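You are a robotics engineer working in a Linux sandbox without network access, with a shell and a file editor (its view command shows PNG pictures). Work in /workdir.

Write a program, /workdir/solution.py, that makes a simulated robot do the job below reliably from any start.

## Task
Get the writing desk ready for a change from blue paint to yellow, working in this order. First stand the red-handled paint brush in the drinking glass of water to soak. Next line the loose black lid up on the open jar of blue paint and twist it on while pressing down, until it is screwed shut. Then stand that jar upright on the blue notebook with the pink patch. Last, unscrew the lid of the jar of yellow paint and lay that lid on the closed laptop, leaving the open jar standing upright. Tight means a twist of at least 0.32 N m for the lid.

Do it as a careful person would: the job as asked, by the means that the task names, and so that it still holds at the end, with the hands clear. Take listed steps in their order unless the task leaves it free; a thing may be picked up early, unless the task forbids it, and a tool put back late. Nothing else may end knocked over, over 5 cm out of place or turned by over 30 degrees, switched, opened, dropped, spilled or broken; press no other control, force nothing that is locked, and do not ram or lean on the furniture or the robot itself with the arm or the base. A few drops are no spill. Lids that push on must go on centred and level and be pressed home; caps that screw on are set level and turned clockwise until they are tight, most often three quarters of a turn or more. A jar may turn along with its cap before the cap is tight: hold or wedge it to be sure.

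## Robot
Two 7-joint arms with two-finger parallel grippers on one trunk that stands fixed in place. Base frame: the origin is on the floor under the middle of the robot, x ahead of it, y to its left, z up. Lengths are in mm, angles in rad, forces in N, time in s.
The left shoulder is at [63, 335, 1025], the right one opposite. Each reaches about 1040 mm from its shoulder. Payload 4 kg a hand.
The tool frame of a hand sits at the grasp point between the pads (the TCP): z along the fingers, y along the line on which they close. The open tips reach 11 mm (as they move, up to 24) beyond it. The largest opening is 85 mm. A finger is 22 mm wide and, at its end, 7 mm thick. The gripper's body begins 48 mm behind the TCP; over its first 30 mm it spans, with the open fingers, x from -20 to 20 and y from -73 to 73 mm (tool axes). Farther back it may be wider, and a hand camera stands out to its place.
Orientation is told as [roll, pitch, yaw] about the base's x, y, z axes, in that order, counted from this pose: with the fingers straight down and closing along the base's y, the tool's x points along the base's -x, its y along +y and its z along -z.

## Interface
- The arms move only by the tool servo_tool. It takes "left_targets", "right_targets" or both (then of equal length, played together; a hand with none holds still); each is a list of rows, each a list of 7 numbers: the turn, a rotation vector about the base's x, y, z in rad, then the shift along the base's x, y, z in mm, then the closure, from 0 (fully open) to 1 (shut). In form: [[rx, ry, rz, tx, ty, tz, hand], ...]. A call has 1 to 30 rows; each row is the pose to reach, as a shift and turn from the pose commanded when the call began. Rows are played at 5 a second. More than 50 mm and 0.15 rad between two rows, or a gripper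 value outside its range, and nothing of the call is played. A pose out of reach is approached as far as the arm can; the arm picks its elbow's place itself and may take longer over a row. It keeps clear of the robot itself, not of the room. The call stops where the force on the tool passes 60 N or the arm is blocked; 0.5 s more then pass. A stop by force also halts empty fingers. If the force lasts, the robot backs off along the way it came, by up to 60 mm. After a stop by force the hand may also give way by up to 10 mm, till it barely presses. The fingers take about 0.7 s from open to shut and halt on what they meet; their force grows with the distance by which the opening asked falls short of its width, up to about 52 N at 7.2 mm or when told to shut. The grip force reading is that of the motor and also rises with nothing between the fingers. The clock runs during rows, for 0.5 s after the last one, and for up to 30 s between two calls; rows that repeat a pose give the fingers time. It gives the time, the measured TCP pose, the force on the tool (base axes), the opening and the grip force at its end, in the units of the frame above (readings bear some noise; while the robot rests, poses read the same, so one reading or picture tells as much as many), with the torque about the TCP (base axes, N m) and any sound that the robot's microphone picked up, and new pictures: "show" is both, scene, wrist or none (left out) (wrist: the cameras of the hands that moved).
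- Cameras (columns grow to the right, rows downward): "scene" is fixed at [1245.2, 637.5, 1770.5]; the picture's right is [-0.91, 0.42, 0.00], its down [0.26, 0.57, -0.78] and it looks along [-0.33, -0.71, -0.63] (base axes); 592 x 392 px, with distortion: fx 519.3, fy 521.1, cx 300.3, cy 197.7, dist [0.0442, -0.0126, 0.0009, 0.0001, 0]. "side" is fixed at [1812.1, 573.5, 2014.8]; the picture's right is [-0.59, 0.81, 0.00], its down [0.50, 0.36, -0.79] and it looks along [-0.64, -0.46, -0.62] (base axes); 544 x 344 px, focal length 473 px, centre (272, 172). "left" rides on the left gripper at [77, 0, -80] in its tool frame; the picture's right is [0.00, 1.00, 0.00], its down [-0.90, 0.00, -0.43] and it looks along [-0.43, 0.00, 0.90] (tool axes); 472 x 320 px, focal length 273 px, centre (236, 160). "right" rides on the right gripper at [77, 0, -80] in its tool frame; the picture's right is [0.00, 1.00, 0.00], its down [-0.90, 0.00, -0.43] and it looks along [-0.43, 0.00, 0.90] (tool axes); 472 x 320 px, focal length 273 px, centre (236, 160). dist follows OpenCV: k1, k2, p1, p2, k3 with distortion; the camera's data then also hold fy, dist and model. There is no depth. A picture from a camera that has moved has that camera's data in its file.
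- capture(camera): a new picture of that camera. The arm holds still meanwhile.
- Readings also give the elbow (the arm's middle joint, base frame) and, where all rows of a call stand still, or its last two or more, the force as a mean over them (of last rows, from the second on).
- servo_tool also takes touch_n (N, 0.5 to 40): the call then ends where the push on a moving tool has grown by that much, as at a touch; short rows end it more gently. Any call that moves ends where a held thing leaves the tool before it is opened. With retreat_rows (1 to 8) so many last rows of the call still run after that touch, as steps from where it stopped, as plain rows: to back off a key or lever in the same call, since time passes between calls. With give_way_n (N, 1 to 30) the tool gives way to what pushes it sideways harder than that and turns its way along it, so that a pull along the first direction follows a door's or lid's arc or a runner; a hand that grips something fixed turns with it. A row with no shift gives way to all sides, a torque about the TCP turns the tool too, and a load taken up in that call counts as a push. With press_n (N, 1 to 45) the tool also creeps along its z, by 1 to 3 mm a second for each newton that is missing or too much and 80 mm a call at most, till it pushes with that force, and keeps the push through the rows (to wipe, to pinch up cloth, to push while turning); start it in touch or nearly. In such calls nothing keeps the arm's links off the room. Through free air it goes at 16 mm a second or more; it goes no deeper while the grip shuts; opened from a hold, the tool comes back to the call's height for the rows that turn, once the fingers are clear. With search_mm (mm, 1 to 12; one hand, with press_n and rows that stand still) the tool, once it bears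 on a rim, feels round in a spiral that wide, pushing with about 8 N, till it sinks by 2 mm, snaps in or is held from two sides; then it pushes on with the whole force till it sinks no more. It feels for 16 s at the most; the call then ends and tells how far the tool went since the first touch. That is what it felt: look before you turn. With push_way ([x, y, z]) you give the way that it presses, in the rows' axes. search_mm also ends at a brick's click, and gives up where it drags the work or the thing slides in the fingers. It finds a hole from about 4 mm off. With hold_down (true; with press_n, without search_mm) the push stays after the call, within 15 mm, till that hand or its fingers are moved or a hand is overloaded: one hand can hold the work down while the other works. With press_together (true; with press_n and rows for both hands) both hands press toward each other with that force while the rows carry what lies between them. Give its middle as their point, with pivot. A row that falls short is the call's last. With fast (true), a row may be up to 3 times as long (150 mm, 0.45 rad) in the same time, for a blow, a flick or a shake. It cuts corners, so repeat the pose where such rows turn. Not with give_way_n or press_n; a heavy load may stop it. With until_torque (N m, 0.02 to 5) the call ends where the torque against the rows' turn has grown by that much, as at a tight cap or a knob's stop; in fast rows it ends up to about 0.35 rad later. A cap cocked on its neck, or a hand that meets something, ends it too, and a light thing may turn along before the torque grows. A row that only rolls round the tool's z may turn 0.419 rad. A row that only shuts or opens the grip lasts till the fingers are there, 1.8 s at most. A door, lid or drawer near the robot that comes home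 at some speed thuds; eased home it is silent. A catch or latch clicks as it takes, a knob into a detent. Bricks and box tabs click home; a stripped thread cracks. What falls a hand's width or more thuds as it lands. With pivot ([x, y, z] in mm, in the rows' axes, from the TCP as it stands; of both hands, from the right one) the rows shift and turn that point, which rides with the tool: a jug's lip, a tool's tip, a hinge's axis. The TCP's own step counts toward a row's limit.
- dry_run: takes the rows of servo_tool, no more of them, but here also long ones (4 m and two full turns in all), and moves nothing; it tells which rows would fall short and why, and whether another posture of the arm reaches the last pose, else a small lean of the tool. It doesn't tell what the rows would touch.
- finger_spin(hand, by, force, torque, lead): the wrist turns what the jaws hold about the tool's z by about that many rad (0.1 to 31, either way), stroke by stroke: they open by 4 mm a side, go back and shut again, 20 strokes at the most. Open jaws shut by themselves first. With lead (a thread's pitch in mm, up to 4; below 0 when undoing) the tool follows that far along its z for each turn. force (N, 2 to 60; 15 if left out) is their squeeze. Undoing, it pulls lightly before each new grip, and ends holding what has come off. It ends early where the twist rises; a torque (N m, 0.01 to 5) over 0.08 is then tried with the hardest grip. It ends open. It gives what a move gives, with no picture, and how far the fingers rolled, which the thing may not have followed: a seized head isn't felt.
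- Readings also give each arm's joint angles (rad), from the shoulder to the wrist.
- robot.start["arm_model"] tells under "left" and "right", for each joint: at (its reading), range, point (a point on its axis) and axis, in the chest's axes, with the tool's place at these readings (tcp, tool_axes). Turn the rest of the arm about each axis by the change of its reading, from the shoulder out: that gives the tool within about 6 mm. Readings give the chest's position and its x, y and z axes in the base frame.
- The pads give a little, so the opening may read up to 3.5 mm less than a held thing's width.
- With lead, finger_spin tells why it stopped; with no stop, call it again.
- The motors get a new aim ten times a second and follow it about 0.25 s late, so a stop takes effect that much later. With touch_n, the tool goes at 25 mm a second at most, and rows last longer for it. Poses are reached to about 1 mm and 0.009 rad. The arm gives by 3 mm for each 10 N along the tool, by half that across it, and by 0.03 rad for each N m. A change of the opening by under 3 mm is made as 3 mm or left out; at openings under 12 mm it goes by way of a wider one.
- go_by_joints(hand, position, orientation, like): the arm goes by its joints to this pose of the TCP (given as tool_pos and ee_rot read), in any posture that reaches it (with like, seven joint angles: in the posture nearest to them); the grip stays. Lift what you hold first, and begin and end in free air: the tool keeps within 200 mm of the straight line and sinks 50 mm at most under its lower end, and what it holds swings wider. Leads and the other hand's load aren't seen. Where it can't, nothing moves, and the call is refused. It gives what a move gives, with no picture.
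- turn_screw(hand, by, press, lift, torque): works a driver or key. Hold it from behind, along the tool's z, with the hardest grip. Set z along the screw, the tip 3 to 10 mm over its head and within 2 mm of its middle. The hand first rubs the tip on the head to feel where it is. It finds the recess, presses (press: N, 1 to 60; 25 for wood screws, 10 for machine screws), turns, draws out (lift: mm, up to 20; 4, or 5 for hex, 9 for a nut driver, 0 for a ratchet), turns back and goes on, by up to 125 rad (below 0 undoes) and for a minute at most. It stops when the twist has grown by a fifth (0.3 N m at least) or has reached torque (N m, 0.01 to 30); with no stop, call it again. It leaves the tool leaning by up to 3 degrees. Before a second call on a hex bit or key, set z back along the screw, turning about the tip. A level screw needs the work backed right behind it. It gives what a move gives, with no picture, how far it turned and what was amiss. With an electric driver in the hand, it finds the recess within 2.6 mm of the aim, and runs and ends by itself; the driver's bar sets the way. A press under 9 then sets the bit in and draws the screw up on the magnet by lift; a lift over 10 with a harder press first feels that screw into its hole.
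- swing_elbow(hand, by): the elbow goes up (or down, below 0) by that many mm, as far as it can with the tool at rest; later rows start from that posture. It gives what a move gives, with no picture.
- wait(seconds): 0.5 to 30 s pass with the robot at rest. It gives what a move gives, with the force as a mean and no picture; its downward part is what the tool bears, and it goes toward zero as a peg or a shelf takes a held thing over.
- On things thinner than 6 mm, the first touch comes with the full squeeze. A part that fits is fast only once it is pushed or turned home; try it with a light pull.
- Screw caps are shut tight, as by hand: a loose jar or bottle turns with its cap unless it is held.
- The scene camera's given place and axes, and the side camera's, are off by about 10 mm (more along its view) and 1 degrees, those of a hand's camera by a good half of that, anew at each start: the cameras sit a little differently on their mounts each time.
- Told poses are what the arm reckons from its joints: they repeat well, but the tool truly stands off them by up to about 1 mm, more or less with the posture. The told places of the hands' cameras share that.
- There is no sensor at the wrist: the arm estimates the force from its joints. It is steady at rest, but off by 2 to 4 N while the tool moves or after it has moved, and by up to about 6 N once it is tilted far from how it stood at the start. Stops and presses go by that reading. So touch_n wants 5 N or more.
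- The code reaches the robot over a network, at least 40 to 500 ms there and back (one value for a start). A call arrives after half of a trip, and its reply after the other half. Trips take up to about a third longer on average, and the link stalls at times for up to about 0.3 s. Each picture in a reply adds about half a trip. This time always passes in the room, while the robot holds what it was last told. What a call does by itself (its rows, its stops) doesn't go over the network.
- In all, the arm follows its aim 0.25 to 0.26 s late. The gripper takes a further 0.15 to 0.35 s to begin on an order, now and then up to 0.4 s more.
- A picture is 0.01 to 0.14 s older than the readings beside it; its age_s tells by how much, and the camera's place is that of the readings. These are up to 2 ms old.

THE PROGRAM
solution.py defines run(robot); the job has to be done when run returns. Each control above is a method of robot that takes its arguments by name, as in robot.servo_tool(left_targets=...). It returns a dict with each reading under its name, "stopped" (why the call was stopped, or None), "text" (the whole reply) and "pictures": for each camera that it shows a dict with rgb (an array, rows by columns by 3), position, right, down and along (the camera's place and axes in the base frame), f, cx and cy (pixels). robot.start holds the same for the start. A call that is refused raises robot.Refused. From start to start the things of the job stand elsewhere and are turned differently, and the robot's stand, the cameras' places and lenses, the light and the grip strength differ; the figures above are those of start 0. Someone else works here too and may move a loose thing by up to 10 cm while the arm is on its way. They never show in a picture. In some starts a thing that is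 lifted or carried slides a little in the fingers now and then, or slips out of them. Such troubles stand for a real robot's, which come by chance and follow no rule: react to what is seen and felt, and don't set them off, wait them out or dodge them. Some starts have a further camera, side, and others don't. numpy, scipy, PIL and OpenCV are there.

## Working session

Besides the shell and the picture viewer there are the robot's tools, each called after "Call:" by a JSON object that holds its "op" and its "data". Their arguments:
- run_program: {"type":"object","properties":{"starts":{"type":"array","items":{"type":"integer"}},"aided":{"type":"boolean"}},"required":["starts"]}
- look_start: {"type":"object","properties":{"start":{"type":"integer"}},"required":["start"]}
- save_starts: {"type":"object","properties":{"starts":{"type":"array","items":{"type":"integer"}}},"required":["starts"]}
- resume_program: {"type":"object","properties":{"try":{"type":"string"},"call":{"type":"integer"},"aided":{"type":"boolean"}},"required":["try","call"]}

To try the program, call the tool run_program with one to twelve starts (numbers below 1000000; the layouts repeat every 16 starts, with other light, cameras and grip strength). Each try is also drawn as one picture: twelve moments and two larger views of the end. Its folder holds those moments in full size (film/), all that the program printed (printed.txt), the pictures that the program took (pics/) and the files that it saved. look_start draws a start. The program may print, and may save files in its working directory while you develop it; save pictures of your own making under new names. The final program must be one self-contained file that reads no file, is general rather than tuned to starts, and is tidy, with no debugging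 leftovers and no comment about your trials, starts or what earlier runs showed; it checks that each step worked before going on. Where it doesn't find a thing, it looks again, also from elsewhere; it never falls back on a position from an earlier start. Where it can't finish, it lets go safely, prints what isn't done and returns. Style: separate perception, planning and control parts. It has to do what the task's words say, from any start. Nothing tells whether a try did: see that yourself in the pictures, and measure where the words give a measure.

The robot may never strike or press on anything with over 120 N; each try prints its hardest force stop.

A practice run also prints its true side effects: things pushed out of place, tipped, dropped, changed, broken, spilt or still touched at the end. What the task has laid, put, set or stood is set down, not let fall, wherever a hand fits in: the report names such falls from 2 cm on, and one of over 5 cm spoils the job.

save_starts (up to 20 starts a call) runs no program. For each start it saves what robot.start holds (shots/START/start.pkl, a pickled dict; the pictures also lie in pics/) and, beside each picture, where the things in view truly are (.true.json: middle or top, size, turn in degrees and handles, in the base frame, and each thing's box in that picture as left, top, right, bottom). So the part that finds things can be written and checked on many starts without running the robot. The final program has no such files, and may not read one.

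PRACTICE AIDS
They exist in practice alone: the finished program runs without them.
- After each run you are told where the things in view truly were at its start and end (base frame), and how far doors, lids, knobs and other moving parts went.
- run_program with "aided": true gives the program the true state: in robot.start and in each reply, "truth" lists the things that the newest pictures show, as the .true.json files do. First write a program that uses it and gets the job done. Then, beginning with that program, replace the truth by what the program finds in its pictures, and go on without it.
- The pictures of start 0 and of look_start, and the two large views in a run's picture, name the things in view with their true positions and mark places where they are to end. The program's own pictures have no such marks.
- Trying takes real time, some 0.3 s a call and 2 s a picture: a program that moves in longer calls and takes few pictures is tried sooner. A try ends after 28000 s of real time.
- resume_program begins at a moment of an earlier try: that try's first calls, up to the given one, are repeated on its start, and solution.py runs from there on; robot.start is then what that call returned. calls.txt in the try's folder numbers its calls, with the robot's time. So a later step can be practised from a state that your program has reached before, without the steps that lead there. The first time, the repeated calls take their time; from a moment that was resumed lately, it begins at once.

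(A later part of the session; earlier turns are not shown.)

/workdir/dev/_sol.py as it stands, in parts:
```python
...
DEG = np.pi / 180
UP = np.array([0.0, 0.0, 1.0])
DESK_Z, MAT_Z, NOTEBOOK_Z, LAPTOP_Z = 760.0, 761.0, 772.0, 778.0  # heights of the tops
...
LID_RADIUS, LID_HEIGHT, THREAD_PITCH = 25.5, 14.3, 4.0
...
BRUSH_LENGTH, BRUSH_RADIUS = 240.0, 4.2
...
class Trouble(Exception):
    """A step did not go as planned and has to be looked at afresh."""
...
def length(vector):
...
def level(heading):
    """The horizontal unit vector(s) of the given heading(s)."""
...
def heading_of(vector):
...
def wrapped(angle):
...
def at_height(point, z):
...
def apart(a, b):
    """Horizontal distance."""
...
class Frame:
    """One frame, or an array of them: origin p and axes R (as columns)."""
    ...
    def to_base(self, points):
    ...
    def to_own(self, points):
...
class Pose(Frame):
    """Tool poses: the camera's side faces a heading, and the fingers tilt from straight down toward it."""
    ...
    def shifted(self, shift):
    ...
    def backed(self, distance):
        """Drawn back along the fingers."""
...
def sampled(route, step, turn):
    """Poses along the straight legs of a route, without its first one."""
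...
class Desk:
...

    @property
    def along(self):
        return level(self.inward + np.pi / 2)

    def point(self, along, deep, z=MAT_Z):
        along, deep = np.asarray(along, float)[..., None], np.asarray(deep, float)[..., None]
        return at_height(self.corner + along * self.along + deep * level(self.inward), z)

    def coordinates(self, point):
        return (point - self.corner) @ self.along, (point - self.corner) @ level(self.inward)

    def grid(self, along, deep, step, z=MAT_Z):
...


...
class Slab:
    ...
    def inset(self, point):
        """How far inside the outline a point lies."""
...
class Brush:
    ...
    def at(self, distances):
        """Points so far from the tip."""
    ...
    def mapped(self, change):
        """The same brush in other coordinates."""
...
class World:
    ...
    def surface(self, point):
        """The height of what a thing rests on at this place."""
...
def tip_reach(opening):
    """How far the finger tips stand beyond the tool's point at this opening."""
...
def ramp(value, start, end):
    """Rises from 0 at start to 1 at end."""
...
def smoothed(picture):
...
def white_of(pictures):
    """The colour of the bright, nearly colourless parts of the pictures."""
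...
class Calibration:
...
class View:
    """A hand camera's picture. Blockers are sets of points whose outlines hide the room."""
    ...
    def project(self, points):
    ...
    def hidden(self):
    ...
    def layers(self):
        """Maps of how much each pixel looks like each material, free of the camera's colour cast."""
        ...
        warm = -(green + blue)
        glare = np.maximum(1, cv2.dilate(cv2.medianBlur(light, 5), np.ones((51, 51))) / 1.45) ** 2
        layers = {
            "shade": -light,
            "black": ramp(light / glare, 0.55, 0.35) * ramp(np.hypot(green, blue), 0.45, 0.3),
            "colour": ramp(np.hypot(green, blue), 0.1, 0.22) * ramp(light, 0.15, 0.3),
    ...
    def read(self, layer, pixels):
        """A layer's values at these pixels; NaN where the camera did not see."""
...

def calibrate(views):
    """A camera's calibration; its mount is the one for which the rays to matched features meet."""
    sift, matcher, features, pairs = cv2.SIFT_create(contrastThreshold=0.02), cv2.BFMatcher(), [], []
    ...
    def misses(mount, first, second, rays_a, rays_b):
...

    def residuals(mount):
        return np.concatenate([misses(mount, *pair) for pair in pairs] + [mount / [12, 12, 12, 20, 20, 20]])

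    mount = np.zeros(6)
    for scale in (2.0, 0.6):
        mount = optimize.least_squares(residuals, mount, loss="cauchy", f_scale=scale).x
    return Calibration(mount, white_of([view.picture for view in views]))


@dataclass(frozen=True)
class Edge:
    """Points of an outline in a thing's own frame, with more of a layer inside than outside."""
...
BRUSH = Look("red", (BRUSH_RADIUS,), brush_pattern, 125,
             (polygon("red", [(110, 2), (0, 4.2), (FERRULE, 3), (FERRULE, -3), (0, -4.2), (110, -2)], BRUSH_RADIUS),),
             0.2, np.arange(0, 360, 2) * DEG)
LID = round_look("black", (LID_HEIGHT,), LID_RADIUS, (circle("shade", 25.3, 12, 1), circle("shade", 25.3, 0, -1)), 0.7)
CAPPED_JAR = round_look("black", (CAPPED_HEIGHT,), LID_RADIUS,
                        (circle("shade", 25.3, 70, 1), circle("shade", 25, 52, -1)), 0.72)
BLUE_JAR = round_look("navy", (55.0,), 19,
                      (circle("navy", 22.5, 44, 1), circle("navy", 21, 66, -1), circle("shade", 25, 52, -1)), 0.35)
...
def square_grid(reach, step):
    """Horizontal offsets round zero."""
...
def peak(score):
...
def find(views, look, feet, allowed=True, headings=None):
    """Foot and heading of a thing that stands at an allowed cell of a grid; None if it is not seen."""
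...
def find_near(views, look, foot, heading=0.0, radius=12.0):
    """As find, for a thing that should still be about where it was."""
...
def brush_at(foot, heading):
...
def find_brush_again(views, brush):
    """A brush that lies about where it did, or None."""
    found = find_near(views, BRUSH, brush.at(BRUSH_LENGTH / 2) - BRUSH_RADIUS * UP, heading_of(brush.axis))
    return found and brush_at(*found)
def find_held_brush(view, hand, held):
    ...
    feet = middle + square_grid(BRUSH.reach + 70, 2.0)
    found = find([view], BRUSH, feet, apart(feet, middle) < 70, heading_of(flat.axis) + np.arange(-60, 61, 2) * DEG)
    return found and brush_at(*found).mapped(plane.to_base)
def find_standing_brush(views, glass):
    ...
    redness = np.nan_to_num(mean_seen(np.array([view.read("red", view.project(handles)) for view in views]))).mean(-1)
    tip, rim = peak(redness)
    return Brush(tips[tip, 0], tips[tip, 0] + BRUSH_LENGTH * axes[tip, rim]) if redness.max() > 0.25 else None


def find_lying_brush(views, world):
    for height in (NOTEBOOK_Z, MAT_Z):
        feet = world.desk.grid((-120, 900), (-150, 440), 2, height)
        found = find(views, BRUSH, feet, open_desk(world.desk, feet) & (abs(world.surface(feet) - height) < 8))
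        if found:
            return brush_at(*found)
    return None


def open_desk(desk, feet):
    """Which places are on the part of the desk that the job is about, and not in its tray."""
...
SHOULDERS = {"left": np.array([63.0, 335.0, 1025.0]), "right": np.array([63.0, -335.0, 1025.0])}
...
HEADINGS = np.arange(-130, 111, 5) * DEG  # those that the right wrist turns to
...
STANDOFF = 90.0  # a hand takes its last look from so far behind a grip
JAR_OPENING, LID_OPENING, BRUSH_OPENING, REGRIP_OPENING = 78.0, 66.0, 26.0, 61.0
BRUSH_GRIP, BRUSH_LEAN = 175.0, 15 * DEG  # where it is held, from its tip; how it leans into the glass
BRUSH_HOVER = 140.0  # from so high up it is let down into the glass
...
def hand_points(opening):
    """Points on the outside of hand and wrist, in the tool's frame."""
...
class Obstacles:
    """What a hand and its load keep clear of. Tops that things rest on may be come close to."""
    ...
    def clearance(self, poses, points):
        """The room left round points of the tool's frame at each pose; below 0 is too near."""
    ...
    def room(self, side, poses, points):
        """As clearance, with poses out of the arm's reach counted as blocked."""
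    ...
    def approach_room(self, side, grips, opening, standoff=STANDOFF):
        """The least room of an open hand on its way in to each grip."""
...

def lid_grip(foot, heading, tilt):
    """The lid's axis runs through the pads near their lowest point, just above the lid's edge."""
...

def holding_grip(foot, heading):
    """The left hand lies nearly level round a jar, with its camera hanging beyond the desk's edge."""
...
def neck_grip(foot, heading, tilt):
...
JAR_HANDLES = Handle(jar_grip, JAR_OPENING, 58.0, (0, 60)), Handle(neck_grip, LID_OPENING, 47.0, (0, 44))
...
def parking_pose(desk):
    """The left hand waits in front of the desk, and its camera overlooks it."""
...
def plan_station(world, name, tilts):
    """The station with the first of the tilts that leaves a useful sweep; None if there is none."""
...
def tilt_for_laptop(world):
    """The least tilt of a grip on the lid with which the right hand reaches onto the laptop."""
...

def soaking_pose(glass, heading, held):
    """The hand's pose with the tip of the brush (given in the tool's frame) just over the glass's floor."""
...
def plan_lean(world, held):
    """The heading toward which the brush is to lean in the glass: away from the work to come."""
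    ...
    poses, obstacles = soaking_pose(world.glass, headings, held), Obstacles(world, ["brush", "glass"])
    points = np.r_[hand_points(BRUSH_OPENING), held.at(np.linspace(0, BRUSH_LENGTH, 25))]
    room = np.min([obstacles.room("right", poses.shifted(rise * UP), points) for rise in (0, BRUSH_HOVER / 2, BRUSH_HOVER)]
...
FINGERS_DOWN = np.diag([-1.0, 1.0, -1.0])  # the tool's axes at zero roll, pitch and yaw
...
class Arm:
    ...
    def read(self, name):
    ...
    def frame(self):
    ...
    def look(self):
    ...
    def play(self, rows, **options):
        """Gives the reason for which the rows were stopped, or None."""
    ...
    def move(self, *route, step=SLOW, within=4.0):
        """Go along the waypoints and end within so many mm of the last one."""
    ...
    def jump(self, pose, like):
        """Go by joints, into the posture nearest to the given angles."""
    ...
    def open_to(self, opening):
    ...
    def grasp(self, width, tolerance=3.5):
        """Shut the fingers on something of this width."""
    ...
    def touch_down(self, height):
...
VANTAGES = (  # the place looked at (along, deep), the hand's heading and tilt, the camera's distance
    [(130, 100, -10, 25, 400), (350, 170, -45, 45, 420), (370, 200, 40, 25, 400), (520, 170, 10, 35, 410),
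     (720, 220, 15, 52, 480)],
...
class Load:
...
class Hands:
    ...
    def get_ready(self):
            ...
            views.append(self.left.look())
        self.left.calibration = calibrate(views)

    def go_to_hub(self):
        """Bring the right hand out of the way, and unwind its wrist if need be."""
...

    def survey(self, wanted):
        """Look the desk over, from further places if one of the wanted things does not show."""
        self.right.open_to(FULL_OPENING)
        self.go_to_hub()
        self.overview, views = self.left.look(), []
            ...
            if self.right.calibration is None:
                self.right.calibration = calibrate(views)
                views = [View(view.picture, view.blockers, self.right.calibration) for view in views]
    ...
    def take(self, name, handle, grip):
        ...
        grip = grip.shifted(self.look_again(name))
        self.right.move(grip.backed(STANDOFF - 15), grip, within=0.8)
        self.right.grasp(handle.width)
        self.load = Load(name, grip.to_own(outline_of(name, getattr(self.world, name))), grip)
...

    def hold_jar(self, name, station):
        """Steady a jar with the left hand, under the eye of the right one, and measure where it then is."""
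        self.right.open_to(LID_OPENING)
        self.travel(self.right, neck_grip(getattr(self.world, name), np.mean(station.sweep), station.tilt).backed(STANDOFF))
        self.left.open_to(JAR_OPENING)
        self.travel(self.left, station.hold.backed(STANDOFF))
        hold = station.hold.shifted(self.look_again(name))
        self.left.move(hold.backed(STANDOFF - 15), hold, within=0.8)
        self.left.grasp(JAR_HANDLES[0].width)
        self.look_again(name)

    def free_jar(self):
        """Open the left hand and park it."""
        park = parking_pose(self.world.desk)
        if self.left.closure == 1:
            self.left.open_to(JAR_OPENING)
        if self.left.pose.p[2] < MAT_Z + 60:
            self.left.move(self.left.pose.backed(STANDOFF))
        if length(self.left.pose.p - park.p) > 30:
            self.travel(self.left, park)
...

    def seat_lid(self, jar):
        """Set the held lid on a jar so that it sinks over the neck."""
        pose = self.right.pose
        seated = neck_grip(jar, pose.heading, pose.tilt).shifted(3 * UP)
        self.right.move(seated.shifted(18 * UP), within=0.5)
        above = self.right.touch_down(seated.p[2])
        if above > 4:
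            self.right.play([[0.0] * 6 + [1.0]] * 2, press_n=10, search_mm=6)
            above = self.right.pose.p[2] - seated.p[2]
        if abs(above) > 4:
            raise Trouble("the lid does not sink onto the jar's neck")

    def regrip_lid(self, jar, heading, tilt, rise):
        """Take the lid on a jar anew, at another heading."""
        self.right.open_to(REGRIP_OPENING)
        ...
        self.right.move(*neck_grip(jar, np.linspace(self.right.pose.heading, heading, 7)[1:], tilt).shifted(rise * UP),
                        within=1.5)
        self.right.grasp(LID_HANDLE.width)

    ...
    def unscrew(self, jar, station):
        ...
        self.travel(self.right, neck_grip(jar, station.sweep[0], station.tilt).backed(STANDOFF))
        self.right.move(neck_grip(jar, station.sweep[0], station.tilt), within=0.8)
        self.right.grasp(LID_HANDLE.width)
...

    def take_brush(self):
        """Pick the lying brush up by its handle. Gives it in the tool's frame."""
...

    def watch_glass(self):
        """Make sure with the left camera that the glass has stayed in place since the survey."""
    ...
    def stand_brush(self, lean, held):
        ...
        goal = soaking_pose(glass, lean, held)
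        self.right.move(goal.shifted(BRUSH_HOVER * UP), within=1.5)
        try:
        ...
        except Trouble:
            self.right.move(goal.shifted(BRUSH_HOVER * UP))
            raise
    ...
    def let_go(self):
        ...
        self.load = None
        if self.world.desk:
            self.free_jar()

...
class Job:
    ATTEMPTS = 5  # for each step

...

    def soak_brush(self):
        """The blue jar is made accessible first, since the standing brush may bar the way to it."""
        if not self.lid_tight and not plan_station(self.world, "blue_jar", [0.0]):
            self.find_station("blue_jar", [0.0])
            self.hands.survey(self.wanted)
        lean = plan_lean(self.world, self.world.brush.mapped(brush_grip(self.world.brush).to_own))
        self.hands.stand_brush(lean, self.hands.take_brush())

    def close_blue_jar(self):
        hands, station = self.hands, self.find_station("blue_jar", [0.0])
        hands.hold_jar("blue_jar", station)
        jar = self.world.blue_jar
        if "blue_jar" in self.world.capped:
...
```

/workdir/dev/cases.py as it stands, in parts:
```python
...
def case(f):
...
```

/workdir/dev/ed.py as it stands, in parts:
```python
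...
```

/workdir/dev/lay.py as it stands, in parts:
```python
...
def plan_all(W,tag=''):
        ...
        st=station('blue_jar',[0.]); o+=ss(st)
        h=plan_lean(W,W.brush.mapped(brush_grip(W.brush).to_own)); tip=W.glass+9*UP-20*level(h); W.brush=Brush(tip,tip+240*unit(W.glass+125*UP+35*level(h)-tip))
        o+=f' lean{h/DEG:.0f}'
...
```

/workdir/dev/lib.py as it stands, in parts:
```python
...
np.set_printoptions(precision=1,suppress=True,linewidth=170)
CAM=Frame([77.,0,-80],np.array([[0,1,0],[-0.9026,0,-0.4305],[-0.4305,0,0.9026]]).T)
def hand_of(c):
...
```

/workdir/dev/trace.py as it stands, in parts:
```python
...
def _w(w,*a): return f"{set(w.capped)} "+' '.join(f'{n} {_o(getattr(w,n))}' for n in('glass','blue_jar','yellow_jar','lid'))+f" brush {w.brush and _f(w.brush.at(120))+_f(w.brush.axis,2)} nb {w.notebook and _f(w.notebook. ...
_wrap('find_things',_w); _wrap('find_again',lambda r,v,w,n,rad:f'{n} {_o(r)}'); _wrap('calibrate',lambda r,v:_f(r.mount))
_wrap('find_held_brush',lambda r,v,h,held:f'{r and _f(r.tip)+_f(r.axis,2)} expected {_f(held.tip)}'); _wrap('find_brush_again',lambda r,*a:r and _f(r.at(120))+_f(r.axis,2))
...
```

View /workdir/view/a.png

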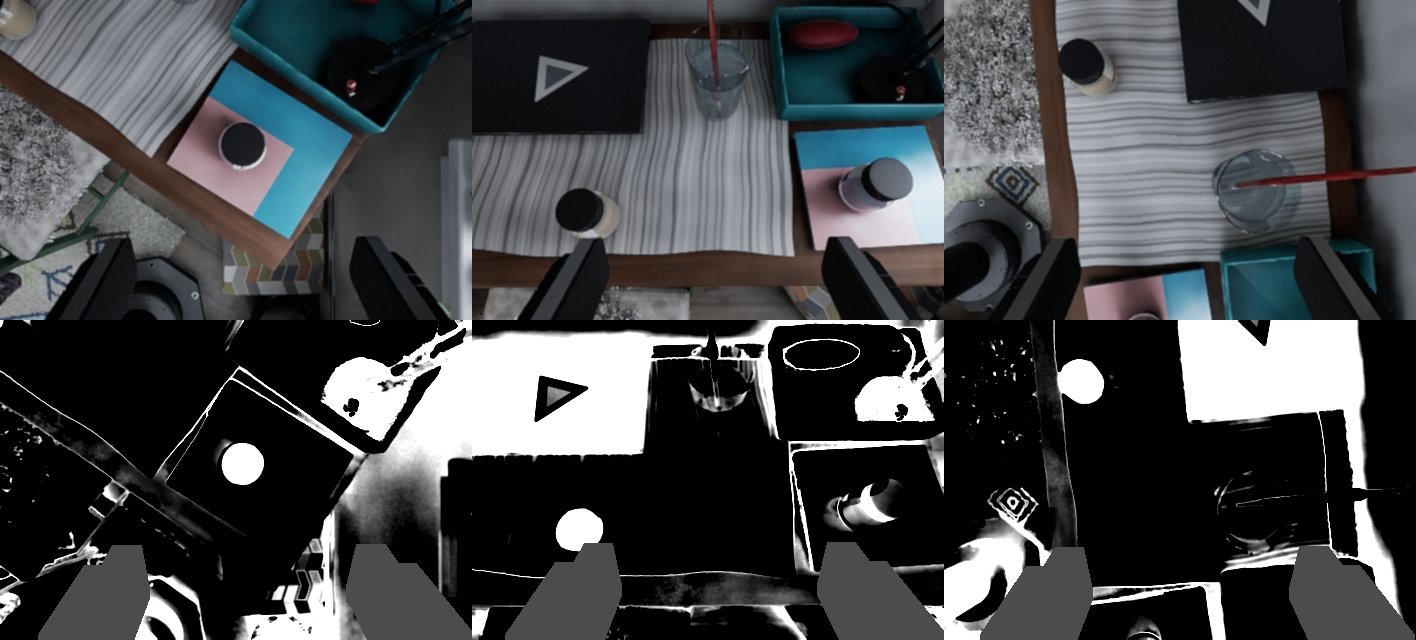

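```bash
cd /workdir; for r in 016_start15 016_start7; do grep -A2 "CB/hold_jar/look_again\|close_blue_jar/hold_jar/look_again\|close_blue_jar/take/look_again" runs/$r/trace.txt | grep -v "^--" | cut -c1-130;  grep "truth paint jar\|truth lid" runs/$r/trace.txt; done; cd dev; cat > t9.py <<'E'
from cases import *
W=case(sorted(glob.glob('/workdir/runs/016_start7/survey*.pkl'))[-1])['after']
e=tilt_for_laptop(W); st=plan_station(W,'yellow_jar',sorted(np.arange(0,37,6)*DEG,key=lambda t:(t<e,t))); print(st.tilt/DEG,np.array(st.sweep)/DEG,st.hold.heading/DEG)
R=Pose([751.5,-216.1,927.4],-27.4*DEG,24.4*DEG); O=Obstacles(W,(),(R,66)); pts=hand_points(79)
s=parking_pose(W.desk); g=st.hold.backed(90); print(O.room('left',s,pts),O.room('left',g,pts),length(g.backed(309.3).p-SHOULDERS['left']))
print(O.room('left',sampled([s,g],30,.2),pts))
E
python3 t9.py
```

```text
84 work/close_blue_jar/hold_jar/look_again/look right
   > find_again blue_jar [723.5 -282.1 761.0] 0.0s
85 169.9 work/close_blue_jar/hold_jar/move L 9  [717.6 -276.3 787.9] h135.0 t-84.5 w78.4 F [-0 1 -1] Tz [-0.42] oTz [0.03] q [1.1 
87 work/close_blue_jar/hold_jar/look_again/look right
      truth paint jar [724.0, -285.0, 795.0] -32.0 1
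   > find_again blue_jar [724.7 -282.5 761.0] 0.0s
90 work/close_blue_jar/take/look_again/look right
      truth paint jar [724.0, -286.0, 795.0] -32.0 1
   > find_again lid [652.1 -352.2 761.0] 0.0s
      truth paint jar [752.0, -317.0, 795.0] -34.0 0
      truth paint jar [821.0, -198.0, 795.0] 135.0 1
      truth lid [651.0, -353.0, 769.0] 135.0 0
      truth lid [821.0, -199.0, 826.0] 135.0 1
      truth paint jar [723.0, -285.0, 795.0] -34.0 1
      truth paint jar [724.0, -285.0, 795.0] -32.0 1
      truth paint jar [724.0, -286.0, 795.0] -32.0 1
      truth paint jar [724.0, -285.0, 795.0] -33.0 1
      truth lid [724.0, -286.0, 826.0] 13.0 1
      truth paint jar [584.0, -481.0, 806.0] -3.0 0
      truth lid [584.0, -481.0, 836.0] 43.0 0
61 work/close_blue_jar/hold_jar/look_again/look right
   > find_again blue_jar [654.7 -311.1 761.0] 0.0s
62 122.2 work/close_blue_jar/hold_jar/move L 9  [647.6 -307.0 787.8] h146.7 t-85.1 w78.5 F [4 3 -2] Tz [-0.64] oTz [-0.17] q [1.5 
64 work/close_blue_jar/hold_jar/look_again/look right
   > find_again blue_jar [655.0 -310.8 761.0] 0.0s
65 125.8 work/close_blue_jar/take/open_to R 2  [654.5 -310.4 931.7] h-9.6 t0.0 w66.2 F [-0 -2 1] Tz [-0.18] oTz [-0.62] q [0.2 0.8
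67 work/close_blue_jar/take/look_again/look right
   > find_again lid [616.5 -389.2 761.0] 0.0s
68 131.8 work/close_blue_jar/take/move R 9  [616.2 -388.8 783.2] h-70.1 t-0.2 w66.2 F [-0 1 2] Tz [0.10] oTz [-0.69] q [0.2 0.9 0.
      truth paint jar [653.0, -311.0, 795.0] -152.0 1
      truth paint jar [785.0, -234.0, 795.0] 135.0 1
      truth lid [615.0, -389.0, 769.0] 135.0 0
      truth lid [786.0, -234.0, 826.0] 135.0 1
      truth paint jar [656.0, -310.0, 795.0] -153.0 1
      truth lid [656.0, -310.0, 826.0] -16.0 1
      truth paint jar [556.0, -528.0, 806.0] -108.0 0
      truth lid [556.0, -528.0, 837.0] 29.0 0
24.0 [-65.  10.] 134.7
20.0 15.82171630859375 558.7611448912004
[ 20.   20.   20.   20.   16.3 -11.  -30.  -15.8  -0.6  15.8]
```

```bash
cd /workdir/dev; cat > t9.py <<'E'
from cases import *
C=list(old_cases())[:3]+[case(f'/workdir/runs/016_start{s}/survey01.pkl') for s in(0,7,15)]
ims=[]
for c in C:
    V=c['views']; im=np.median([v.picture['rgb'] for v in V],0); im=np.uint8(255*(im/255)**0.6); k=4
    im=cv2.resize(im,None,fx=k,fy=k,interpolation=cv2.INTER_CUBIC); H=hand_of(V[0].picture); w=85.2; tip=tip_reach(w)
    for s in(1,-1):
        P=H.to_base(np.array([[11,s*(w/2+a),z] for a,z in((1.1,tip),(6.5,tip),(6.5,tip-35),(1.1,tip-35))]))
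        cv2.polylines(im,[np.int32((V[0].project(P)+.5)*k)],True,(255,0,0),1)
    ims.append(np.hstack([im[200*k:,50*k:170*k],im[200*k:,305*k:425*k]]))
sheet(ims,2,'/workdir/view/a.png',0.8)
E
python3 t9.py
```

```text
(no output)
```

View /workdir/view/a.png

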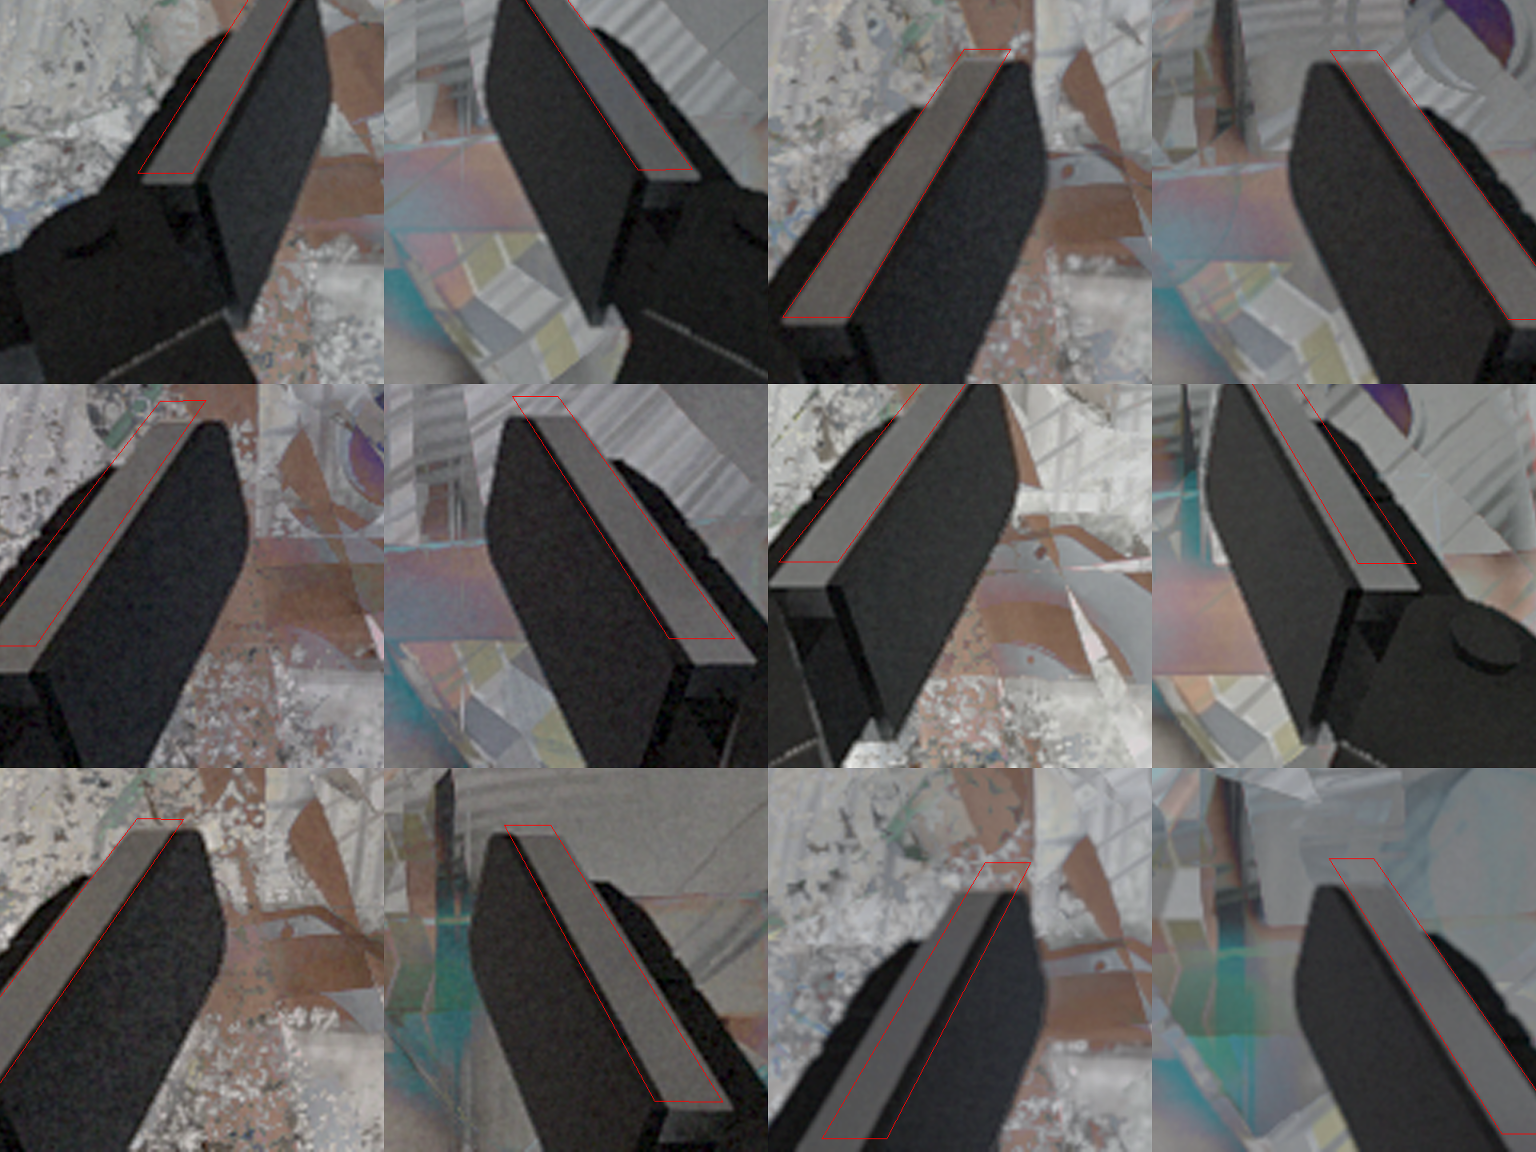

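```bash
cd /workdir/dev; python3 - <<'E'
from ed import *
sub('p2','''def calibrate(views):
    """A camera's calibration; its mount is the one for which the rays to matched features meet."""''','''# Edges of a wide open finger in the tool's frame: their two ends, and a small step to the darker side
FINGER_EDGES = np.array([[(11, 43.6, -24), (11, 43.6, 8), (0, -0.4, 0)], [(11, 49, -24), (11, 49, -4), (0, 0.4, 0)],
                         [(11, 44, -25), (11, 48.5, -25), (0, 0, -0.5)], [(-7, 42.5, 10.3), (7, 42.5, 10.3), (0, 0, -1.2)],
                         [(-11, 42.5, -20), (-11, 42.5, 6), (0.8, 0, 0)]])


def fit_fingers(views, hand, mount):
    """The mount, shifted so that the open fingers show where they are. The hand is that of the last view."""
    light = np.log(np.mean([smoothed(view.picture) for view in views], (0, -1)))
    start, end, darker = np.moveaxis(np.r_[FINGER_EDGES, FINGER_EDGES * (1, -1, 1)], 1, 0)
    view, points = views[-1], np.linspace(start, end, 10)
    sides = view.told.to_own(hand.to_base(np.array([points - darker, points + darker]).reshape(2, -1, 3)))
    for step in (0.7, 0.15):
        shifts = mount[:3] + step * (np.indices((21, 21, 21)).reshape(3, -1).T - 10)
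        seen = (sides[:, None] - shifts[:, None]) @ Rotation.from_rotvec(mount[3:] / 1000).as_matrix()
        pixels = view.middle + view.focal * seen[..., :2] / seen[..., 2:]
        bright, dark = ndimage.map_coordinates(light, np.moveaxis(pixels, -1, 0)[::-1], order=1, cval=np.nan)
        mount = np.r_[shifts[np.argmax(np.nansum(bright - dark, -1))], mount[3:]]
    return mount


def calibrate(views, hand):
    """A camera's calibration: the mount for which its fingers fit and the rays to matched features meet."""''')
sub('p2','''    def residuals(mount):
        return np.concatenate([misses(mount, *pair) for pair in pairs] + [mount / [12, 12, 12, 20, 20, 20]])

    mount = np.zeros(6)
    for scale in (2.0, 0.6):
        mount = optimize.least_squares(residuals, mount, loss="cauchy", f_scale=scale).x
''','''    def residuals(mount):
        return np.concatenate([misses(mount, *pair) for pair in pairs] + [mount / [12, 12, 12, 20, 20, 20]])

    mount = np.zeros(6)
    for scale in (2.0, 0.6):
        mount = optimize.least_squares(residuals, mount, loss="cauchy", f_scale=scale).x
    if hand is None: return Calibration(mount, white_of([view.picture for view in views]))
    for _ in range(3):
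        mount = fit_fingers(views, hand, mount)
        mount[3:] = optimize.least_squares(lambda turn: residuals(np.r_[mount[:3], turn]), mount[3:], loss="cauchy", f_scale=0.6).x
''')
E
cat > t9.py <<'E'
from cases import *
print({tuple(np.round(Frame(r['right_tool_pos'],Rotation.from_euler('xyz',r['right_ee_rot']).as_matrix()@FINGERS_DOWN).to_own(np.array(r['pictures']['right']['position'])))) for r in map(load,range(16))})
C=list(old_cases())[:9]+[case(f'/workdir/runs/016_start{s}/survey01.pkl') for s in(0,7,15)]
E={0:[],1:[]}; D=[]
for c in C:
    V=c['views']; H=hand_of(V[-1].picture); o=c['name'][-16:].rjust(16); M=[]
    T=list({tuple(t['centre']):t for t in c['truth'] if t['name']=='lid'}.values())
    for k,h in enumerate((None,H)):
        cal=calibrate(V,h); M.append(cal.mount); e=[]
        for v in V:
            v=View(v.picture,v.blockers,cal)
            for t in T:
                p=at_height(t['centre'],761); look=LID if t['centre'][2]<790 else CAPPED_JAR
                px=v.project(p+look.heights[0]*UP+35*level(np.arange(8)*.8))
                if not np.isfinite(v.read('shade',px)).all(): continue
                f=find_near([v],look,p)
                if f: e.append(((f[0]-p)@v.camera.R)[:2])
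        e=np.array(e); E[k]+=list(e); o+=f'  n{len(e)} mean {e.mean(0)} rms {np.sqrt((e**2).sum(1).mean()):.1f}'
    print(o,M[1]-M[0]); D.append(M[1]-M[0])
print(np.mean(D,0),[(np.mean(E[k],0),np.sqrt((np.array(E[k])**2).sum(1).mean()).round(2)) for k in E])
E
python3 t9.py
```

```text
{(np.float64(77.0), np.float64(1.0), np.float64(-79.0)), (np.float64(77.0), np.float64(-1.0), np.float64(-79.0)), (np.float64(78.0), np.float64(1.0), np.float64(-79.0)), (np.float64(78.0), np.float64(0.0), np.float64(-79.0)), (np.float64(76.0), np.float64(1.0), np.float64(-79.0)), (np.float64(76.0), np.float64(0.0), np.float64(-79.0)), (np.float64(76.0), np.float64(-1.0), np.float64(-79.0)), (np.float64(77.0), np.float64(0.0), np.float64(-79.0))}
               9  n4 mean [ 0.8 -0.1] rms 1.3  n4 mean [ 0.7 -0.3] rms 1.4 [-0.7 -1.3  0.3 -2.9  1.3  0.3]
             112  n4 mean [ 1.5 -1.1] rms 2.6  n4 mean [ 1.3 -1.5] rms 2.6 [ 0.5 -1.5 -0.5 -3.1 -1.7 -0.5]
             131  n4 mean [ 0.  -1.2] rms 1.6  n4 mean [ 1.7 -0.6] rms 2.4 [ 0.4 -1.8  3.5 -6.1  0.9  2.3]
             150  n4 mean [2.1 0.8] rms 2.7  n4 mean [1.7 0.3] rms 2.1 [-0.1 -1.8 -1.  -3.3 -0.6 -0.7]
             167  n5 mean [ 1.2 -1. ] rms 2.5  n5 mean [ 0.4 -1.7] rms 2.4 [ 1.2  0.2 -2.3  2.  -3.8 -1.7]
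             186  n4 mean [0.5 0.3] rms 0.7  n5 mean [ 1.  -0.2] rms 1.3 [ 2.5 -0.2  0.1 -0.4 -5.6 -0. ]
             204  n5 mean [-0.6 -0.8] rms 1.8  n5 mean [ 0.4 -0.2] rms 1.1 [ 1.2 -0.7  1.8 -2.6 -1.6  0.6]
             221  n4 mean [2.3 0.8] rms 2.9  n4 mean [1.7 0.6] rms 2.2 [-0.9 -0.3 -1.  -0.2  1.1 -0.4]
             239  n4 mean [1.2 1.2] rms 2.2  n4 mean [2.4 1.9] rms 3.4 [ 0.  -0.1  3.1 -2.1  1.7  2.1]
_start0/survey01  n4 mean [0.9 1.4] rms 1.8  n4 mean [1.8 1.6] rms 2.6 [ 0.2 -1.6  1.6 -4.5  0.6  0.7]
_start7/survey01  n5 mean [ 1.2 -1. ] rms 2.3  n5 mean [ 1.1 -0.8] rms 2.2 [ 0.   1.5 -0.2  3.5  0.1 -0.1]
start15/survey01  n4 mean [-2.7 -0.1] rms 3.2  n4 mean [-1.4  0.5] rms 1.7 [ 1.2  0.2  2.8 -1.2 -1.   1.6]
[ 0.5 -0.6  0.7 -1.7 -0.7  0.3] [(array([ 0.7, -0.1]), np.float64(2.24)), (array([ 1. , -0.1]), np.float64(2.19))]
```

```bash
cd /workdir/dev; cat > t8.py <<'E'
from cases import *
np.set_printoptions(precision=2)
P=[]
for r in map(load,range(16)):
    c=r['pictures']['right']; H=hand_of({k:np.array(v) for k,v in c.items()}); P.append((np.array(c['position'])-r['right_tool_pos'])@H.R)
print(np.mean(P,0),np.std(P,0),r['right_ee_rot'],c['cx'],c['cy'],c['f'])
for s,names in((15,None),(7,None)):
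    d=f'/workdir/runs/016_start{s}'; c=case(d+'/survey01.pkl'); V=c['views']; cals=[calibrate(V,h) for h in(None,hand_of(V[-1].picture))]
    T={15:[(BLUE_JAR,[724,-285.3,761]),(LID,[651,-353,761]),(CAPPED_JAR,[821,-198.6,761])],7:[(BLUE_JAR,[653,-311,761]),(LID,[615.4,-389,761]),(CAPPED_JAR,[785.6,-234,761])]}[s]
    for f in sorted(glob.glob(d+'/pics/*right.png'))[1:]:
        p=pic(f); H=hand_of(p)
        if H.p[2]>950: continue
        for look,t in T:
            if apart(H.p,np.array(t))<45:
                r=[find_near([view(p,66,cal)],look,np.array(t,float)) for cal in cals]
                if all(r): print(s,f[-13:],look.layer,*[(x[0]-t)[:2] for x in r])
E
python3 t8.py
```

```text
[ 76.9    0.07 -78.86] [0.77 0.57 0.17] [0.0, 0.0, 0.0] 236.0 160.0 273.0
15 105_right.png navy [-0.43  3.25] [-0.82  2.32]
15 108_right.png navy [0.14 2.64] [-0.43  1.57]
15 112_right.png black [1.29 0.82] [0.54 1.57]
7 077_right.png navy [1.93 0.14] [1.04 0.11]
7 080_right.png navy [2.11 0.21] [1.21 0.32]
7 084_right.png black [ 0.96 -0.43] [0.61 0.5 ]
```

```bash
cd /workdir/dev; sed -i 's/CAM=Frame(\[77.,0,-80\]/CAM=Frame([76.9,0,-78.9]/' lib.py; python3 - <<'E'
from ed import *
sub('p2','''    if hand is None: return Calibration(mount, white_of([view.picture for view in views]))
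''','')
sub('p2','''        mount[3:] = optimize.least_squares(lambda turn: residuals(np.r_[mount[:3], turn]), mount[3:], loss="cauchy", f_scale=0.6).x
''','''        mount[3:] = optimize.least_squares(lambda turn: residuals(np.r_[mount[:3], turn]), mount[3:],
                                           loss="cauchy", f_scale=0.6).x
''')
sub('p2','''        glare = np.maximum(1, cv2.dilate(cv2.medianBlur(light, 5), np.ones((51, 51))) / 1.45) ** 2
''','''        glaring = cv2.erode(np.uint8(light > min(1.8, 248 / self.calibration.white.mean())), np.ones((9, 9)))
        glare = cv2.dilate(glaring, np.ones((91, 91))) > 0  # where a black lid may shine
''')
sub('p2','"black": ramp(light / glare, 0.55, 0.35) * ramp(np.hypot(green, blue), 0.45, 0.3),','"black": np.where(glare, np.nan, ramp(light, 0.55, 0.35) * ramp(np.hypot(green, blue), 0.45, 0.3)),')
sub('p2','''    tip, rim = peak(redness)
    return Brush(tips[tip, 0], tips[tip, 0] + BRUSH_LENGTH * axes[tip, rim]) if redness.max() > 0.25 else None
''','''    tip, rim = peak(redness * (0.5 + length(axes[..., :2])))  # it tends to slide until it leans far
    return Brush(tips[tip, 0], tips[tip, 0] + BRUSH_LENGTH * axes[tip, rim]) if redness[tip, rim] > 0.25 else None
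''')
subdef('p2','def find_lying_brush','def open_desk','''def find_lying_brush(views, world):
    feet = world.desk.grid((-120, 900), (-150, 440), 2)
    feet[..., 2] = world.surface(feet)
    found = find(views, BRUSH, feet, open_desk(world.desk, feet))
    return found and brush_at(*found)


''')
sub('p2','brush.at(BRUSH_LENGTH / 2) - BRUSH_RADIUS * UP, heading_of(brush.axis))','brush.foot, brush.heading)')
sub('p1','''    @property
    def standing(self):''','''    @property
    def heading(self):
        return heading_of(self.axis)

    @property
    def foot(self):
        """The point under the middle of a brush that lies."""
        return self.at(BRUSH_LENGTH / 2) - BRUSH_RADIUS * UP

    @property
    def standing(self):''')
sub('p2','heading_of(flat.axis) + np','flat.heading + np')
subdef('p3','def lid_grip','def holding_grip','''def pinch(foot, heading, tilt, width, rise):
    """The upright through a point runs between the pads near their lowest edge, which is so much above it."""
    pose, across = Pose(foot, heading, tilt), 11 * np.minimum(1, np.asarray(tilt) / (45 * DEG))[..., None]
    rise = rise + (11 - across) * np.sin(pose.tilt)[..., None]
    return pose.shifted(across * pose.R[..., 0] + rise * UP).backed(tip_reach(width))


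def lid_grip(foot, heading, tilt):
    return pinch(foot, heading, tilt, 2 * LID_RADIUS, 2.5)


def brush_grip(foot, heading, place=BRUSH_GRIP, turn=0.0, tilt=0.0):
    """A grip so far from the middle of a lying brush. Unless turned, the camera faces the handle's end."""
    return pinch(foot + np.asarray(place)[..., None] * level(heading), wrapped(heading + turn), tilt, 2 * BRUSH_RADIUS, 1.2)


''')
sub('p3','BRUSH_GRIP, BRUSH_LEAN = 175.0, 15 * DEG  # where it is held, from its tip;','BRUSH_GRIP, BRUSH_LEAN = 55.0, 15 * DEG  # where it is held, from its middle;')
sub('p3','BRUSH_OPENING, REGRIP_OPENING = 78.0, 66.0, 26.0, 61.0','BRUSH_OPENING, REGRIP_OPENING = 78.0, 66.0, 36.0, 61.0')
sub('p3','def soaking_pose(','''def brush_points(brush):
    return brush.at(np.linspace(0, BRUSH_LENGTH, 25))


def brush_room(obstacles, grips):
    """The room of the open hand on its way in to each grip; none where the wrist does not turn so far."""
    turnable = (grips.heading >= HEADINGS[0]) & (grips.heading <= HEADINGS[-1])
    return np.where(turnable, obstacles.approach_room("right", grips, BRUSH_OPENING), -np.inf)


def gripped_brush(brush, place, turn):
    """A lying brush once the closing fingers have swung it into line."""
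    heading = brush.heading + wrapped(2 * turn) / 2
    return brush_at(brush.foot + place * (level(brush.heading) - level(heading)), heading)


def plan_brush_fetch(world, obstacles):
    """For a brush that lies awkwardly: a grip (place, turn, tilt), and the pose that lays it on the notebook."""
    brush, notebook = world.brush, world.notebook
    places, turns, tilts = np.meshgrid(np.arange(-60, 61, 20), np.add.outer([0, 180], np.arange(-45, 46, 15)) * DEG,
                                       np.arange(0, 56, 5) * DEG)
    room = brush_room(obstacles, brush_grip(brush.foot, brush.heading, places, turns, tilts))
    merit = np.where(room >= 0, room - 0.1 * abs(places) - 0.2 * (abs(wrapped(2 * turns)) + tilts) / DEG, -np.inf)
    feet = notebook.top + square_grid(60, 20).reshape(-1, 1, 3)
    feet, headings = feet[notebook.inset(feet[:, 0]) > 40], HEADINGS[::2]
    handy = brush_room(obstacles, brush_grip(feet, headings))
    for choice in np.argsort(-merit, None)[:min(np.sum(room >= 0), 60)]:
        place, turn, tilt = places.flat[choice], turns.flat[choice], tilts.flat[choice]
        grip = brush_grip(brush.foot, brush.heading, place, turn, tilt)
        points = grip.to_own(brush_points(gripped_brush(brush, place, turn)))
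        landings = brush_grip(feet, headings, place, turn - wrapped(2 * turn) / 2, tilt)
        free = np.min([handy, brush_room(obstacles, landings), obstacles.clearance(landings, points)], 0)
        if free.max() >= 0 and obstacles.clearance(grip.shifted(15 * UP), points) >= 0:
            return (place, turn, tilt), landings[peak(np.minimum(free, 12) + 0.05 * notebook.inset(feet))]
    raise Trouble("the brush lies out of reach")


def soaking_pose(''')
sub('p3','held.at(np.linspace(0, BRUSH_LENGTH, 25))]','brush_points(held)]')
subdef('p5','    def take_brush','    def watch_glass','''    def take_brush(self, place=BRUSH_GRIP, turn=0.0, tilt=0.0):
        """Pick the lying brush up. Gives it in the tool's frame."""
        brush = self.world.brush
        self.right.open_to(BRUSH_OPENING)
        self.travel(self.right, brush_grip(brush.foot, brush.heading, place, turn, tilt).backed(STANDOFF))
        brush = find_brush_again([self.right.look()], brush)
        if brush is None:
            raise Trouble("the brush is no longer where it was")
        grip = brush_grip(brush.foot, brush.heading, place, turn, tilt)
        self.right.move(grip.backed(STANDOFF - 15), grip.backed(12), within=2.0)
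        self.right.move(grip, step=4.0, within=2.0)
        self.right.grasp(7.0, 4.5)
        self.world.brush = gripped_brush(brush, place, turn)
        held = self.world.brush.mapped(grip.to_own)
        self.load = Load("brush", brush_points(held), grip)
        self.right.move(grip.shifted(40 * UP))
        return held

    def fetch_brush(self):
        """Lay a brush that has come to lie awkwardly back on the notebook."""
        how, landing = plan_brush_fetch(self.world, self.obstacles(self.right, "brush"))
        self.take_brush(*how)
        self.travel(self.right, landing.shifted(25 * UP))
        self.right.touch_down(landing.p[2])
        self.release(BRUSH_OPENING)

''')
subdef('p5','    def hold_jar','    def seat_lid','''    def hold_jar(self, name, station):
        """Steady a jar with the left hand, under the eye of the right one, and measure where it then is."""
        self.left.open_to(JAR_OPENING)
        self.travel(self.left, station.hold.backed(STANDOFF))
        self.right.open_to(LID_OPENING)
        self.travel(self.right, neck_grip(getattr(self.world, name), np.mean(station.sweep), station.tilt).backed(STANDOFF))
        hold = station.hold.shifted(self.look_again(name))
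        self.left.move(hold.backed(STANDOFF - 15), hold, within=2.0)
        self.left.grasp(JAR_HANDLES[0].width)
        self.look_again(name)

    def free_jar(self):
        """Open the left hand and draw it back, if it is at a jar."""
        if self.left.closure == 1:
            self.left.open_to(JAR_OPENING)
        if self.left.pose.p[2] < MAT_Z + 60 and self.world.desk.coordinates(self.left.pose.p)[1] > 10:
            self.left.move(self.left.pose.backed(STANDOFF))

''')
subdef('p5','    def seat_lid','    def regrip_lid','''    def seat_lid(self, jar):
        """Set the held lid on a jar so that it sinks over the neck."""
        pose = self.right.pose
        seated = neck_grip(jar, pose.heading, pose.tilt).shifted(3 * UP)
        for aside in (np.zeros(3), *3 * level(pose.heading + np.arange(4) * np.pi / 2)):
            self.right.move(seated.shifted(aside + 16 * UP), within=1.5)
            if self.right.touch_down(seated.p[2]) > 3:
                self.right.play([[0.0] * 6 + [1.0]] * 2, press_n=10, search_mm=6)
            if self.right.holding and self.right.pose.p[2] < seated.p[2] + 3:
                return
            self.right.move(self.right.pose.shifted(10 * UP))
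        raise Trouble("the lid does not sink onto the jar's neck")

''')
subdef('p5','    def go_to_hub','    def survey','''    def stand_back(self):
        """Bring both hands away from the desk, and their arms into their usual postures."""
        hub, park = Pose(HUB, -30 * DEG), parking_pose(self.world.desk)
        self.travel(self.right, hub)
        joints = self.right.read("joint angles")
        if abs(joints[4]) > 1.5 or joints[5] < 0:
            self.right.jump(hub, RIGHT_POSTURE)
        if length(self.left.pose.p - park.p) > 30:
            self.travel(self.left, park)
            self.left.jump(park, LEFT_POSTURE)

''')
sub('p5','self.go_to_hub()','self.stand_back()')
sub('p5','self.left.calibration = calibrate(views)','self.left.calibration = calibrate(views, self.left.frame)')
sub('p5','self.right.calibration = calibrate(views)','self.right.calibration = calibrate(views, self.right.frame)')
sub('p5','''    [(130, 100, -10, 25, 400), (350''','''    [(130, 100, -10, 25, 400), (170, 170, -40, 48, 430), (350''')
sub('p5','grip, within=0.8)\n        self.right.grasp(handle','grip, within=1.5)\n        self.right.grasp(handle')
sub('p5','station.tilt), within=0.8)','station.tilt), within=1.5)')
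sub('p5','self.right.move(goal.shifted(BRUSH_HOVER * UP), within=1.5)','self.right.move(goal.shifted(BRUSH_HOVER * UP))')
sub('p5','''                        within=1.5)
        self.right.grasp(LID''','''                        within=2.0)
        self.right.grasp(LID''')
sub('p5','''        if self.world.desk:
            self.free_jar()''','''        self.free_jar()''')
subdef('p6','    def soak_brush','    def close_blue_jar','''    def soak_brush(self):
        """The blue jar is made accessible first, since the standing brush may bar the way to it."""
        hands, brush = self.hands, self.world.brush
        grip = brush_grip(brush.foot, brush.heading)
        if brush_room(hands.obstacles(hands.right, "brush"), grip) < 0:
            hands.fetch_brush()
        elif not self.lid_tight and not plan_station(self.world, "blue_jar", [0.0]):
            self.find_station("blue_jar", [0.0])
        else:
            hands.stand_brush(plan_lean(self.world, brush.mapped(grip.to_own)), hands.take_brush())

''')
sub('p6','ATTEMPTS = 5','ATTEMPTS = 7')
E
sed -i "s/_wrap('calibrate',lambda r,v:_f(r.mount))/_wrap('calibrate',lambda r,*v:_f(r.mount)); _wrap('plan_brush_fetch',lambda r,*a:f'{r[0][0]} turn{r[0][1]\/DEG:.0f} t{r[0][2]\/DEG:.0f} to {_f(r[1].p)} h{r[1].heading\/DEG:.0f}')/" trace.py
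sed -i 's/brush_grip(W.brush)/brush_grip(W.brush.foot,W.brush.heading)/' lay.py
cat > t9.py <<'E'
from cases import *
import time
C=list(old_cases())+[case(f) for f in sorted(glob.glob('/workdir/runs/016_start*/survey0[256].pkl'))]
for c in C:
    W=find_things(c['views'],c['before']); b=[t['centre'] for t in c['truth'] if t['name']=='paint brush']
    print(margins(c,['CAPPED_JAR','LID']),'|',np.round([np.isnan(v.layers['black']).mean()-v.hidden.mean() for v in c['views']],2).tolist(),W.brush and b and W.brush.at(120)-b[-1])
W=case('/workdir/runs/016_start0/survey03.pkl')['after']; O=Obstacles(W,['brush'],(parking_pose(W.desk),85)); t=time.time()
how,l=plan_brush_fetch(W,O); print(how,l.p,l.heading/DEG,time.time()-t)
E
python3 t9.py
```

```text
9 CAPP 0.97 x0.60@893,395 LID 0.98 x0.55@269,374 | [0.03, 0.09, 0.02, 0.0, 0.0] [1.1 0.4 0.2]
112 CAPP 0.96 x0.54@764,230 LID 0.96 x0.61@266,367 | [0.03, 0.08, 0.0, 0.0, 0.0] [ 2.8 -1.1  0.2]
131 CAPP 0.97 x0.51@896,398 LID 0.96 x0.53@694,110 | [0.03, 0.09, 0.0, 0.0, 0.06] [ 1.2 -0.   0.2]
150 CAPP 0.91 x0.52@815,218 LID 0.97 x0.51@866,239 | [0.03, 0.1, 0.0, 0.0, 0.0] [-0.  -0.3  0.2]
167 CAPP 0.97 x0.53@698,320 LID 0.96 x0.53@707,191 | [0.04, 0.12, 0.0, 0.0, 0.0] [2.  0.4 0.2]
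186 CAPP 0.96 x0.54@833,172 LID 0.96 x0.53@731,137 | [0.0, 0.09, 0.0, 0.0, 0.0] [-0.4  0.2  0.2]
204 CAPP 0.97 x0.54@841,272 LID 0.97 x0.51@890,137 | [0.03, 0.08, 0.0, 0.0, 0.0] [-0.8  0.7  0.2]
221 CAPP 0.94 x0.55@749,287 LID 0.96 x0.51@611,73 | [0.04, 0.12, 0.0, 0.0, 0.04] [-0.1  0.4  0.2]
239 CAPP 0.95 x0.57@893,398 LID 0.97 x0.53@733,233 | [0.0, 0.0, 0.0, 0.0, 0.0] [-2.2 -0.8  0.2]
sheen CAPP 1.00/0.98 x0.61@887,398 LID  x0.54@707,191 | [0.03, 0.09, 0.0, 0.0, 0.0] []
16_start0/survey02 CAPP 0.97 x0.62@887,398 LID 0.96 x0.54@802,247 | [0.03, 0.09, 0.0, 0.0, 0.0] [-1.4 -0.1  0.2]
16_start0/survey05 CAPP 0.97 x0.63@887,398 LID 0.96 x0.54@802,247 | [0.03, 0.09, 0.0, 0.0, 0.0] [-1.3 -1.1  0.2]
16_start0/survey06 CAPP 0.97 x0.60@887,398 LID 0.96 x0.54@802,247 | [0.03, 0.09, 0.0, 0.0, 0.0] [-1.7 -0.6  0.2]
6_start15/survey02 CAPP 0.96 x0.55@893,398 LID 0.98 x0.53@476,236 | [0.0, 0.08, 0.0, 0.0, 0.0] [-0.6  3.1  0.2]
6_start15/survey05 CAPP 1.00/0.96 x0.54@890,398 LID  x0.55@263,371 | [0.0, 0.07, 0.0, 0.0, 0.0] [-0.  -0.  -0.8]
6_start15/survey06 CAPP 0.91/0.97 x0.52@890,398 LID  x0.53@478,236 | [0.0, 0.07, 0.0, 0.0, 0.0, 0.0, 0.0, 0.0, 0.0, 0.0] [ 0.1  0.4 -0.8]
16_start7/survey02 CAPP 0.98 x0.56@701,320 LID 0.97 x0.54@707,191 | [0.1, 0.1, 0.04, 0.0, 0.03] [ 1.5 -3.2  0.5]
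16_start7/survey05 CAPP 1.00/0.98 x0.59@886,397 LID  x0.54@707,191 | [0.04, 0.1, 0.03, 0.0, 0.0] [ 1.3 -3.   0.5]
16_start7/survey06 CAPP 1.00/0.99 x0.57@701,317 LID  x0.54@707,191 | [0.15, 0.09, 0.14, 0.0, 0.04] [ 1.  -3.   0.5]
(np.int64(40), np.float64(0.7853981633974483), np.float64(0.3490658503988659)) [ 516.6 -568.8  800. ] -130.0 2.8621087074279785
```

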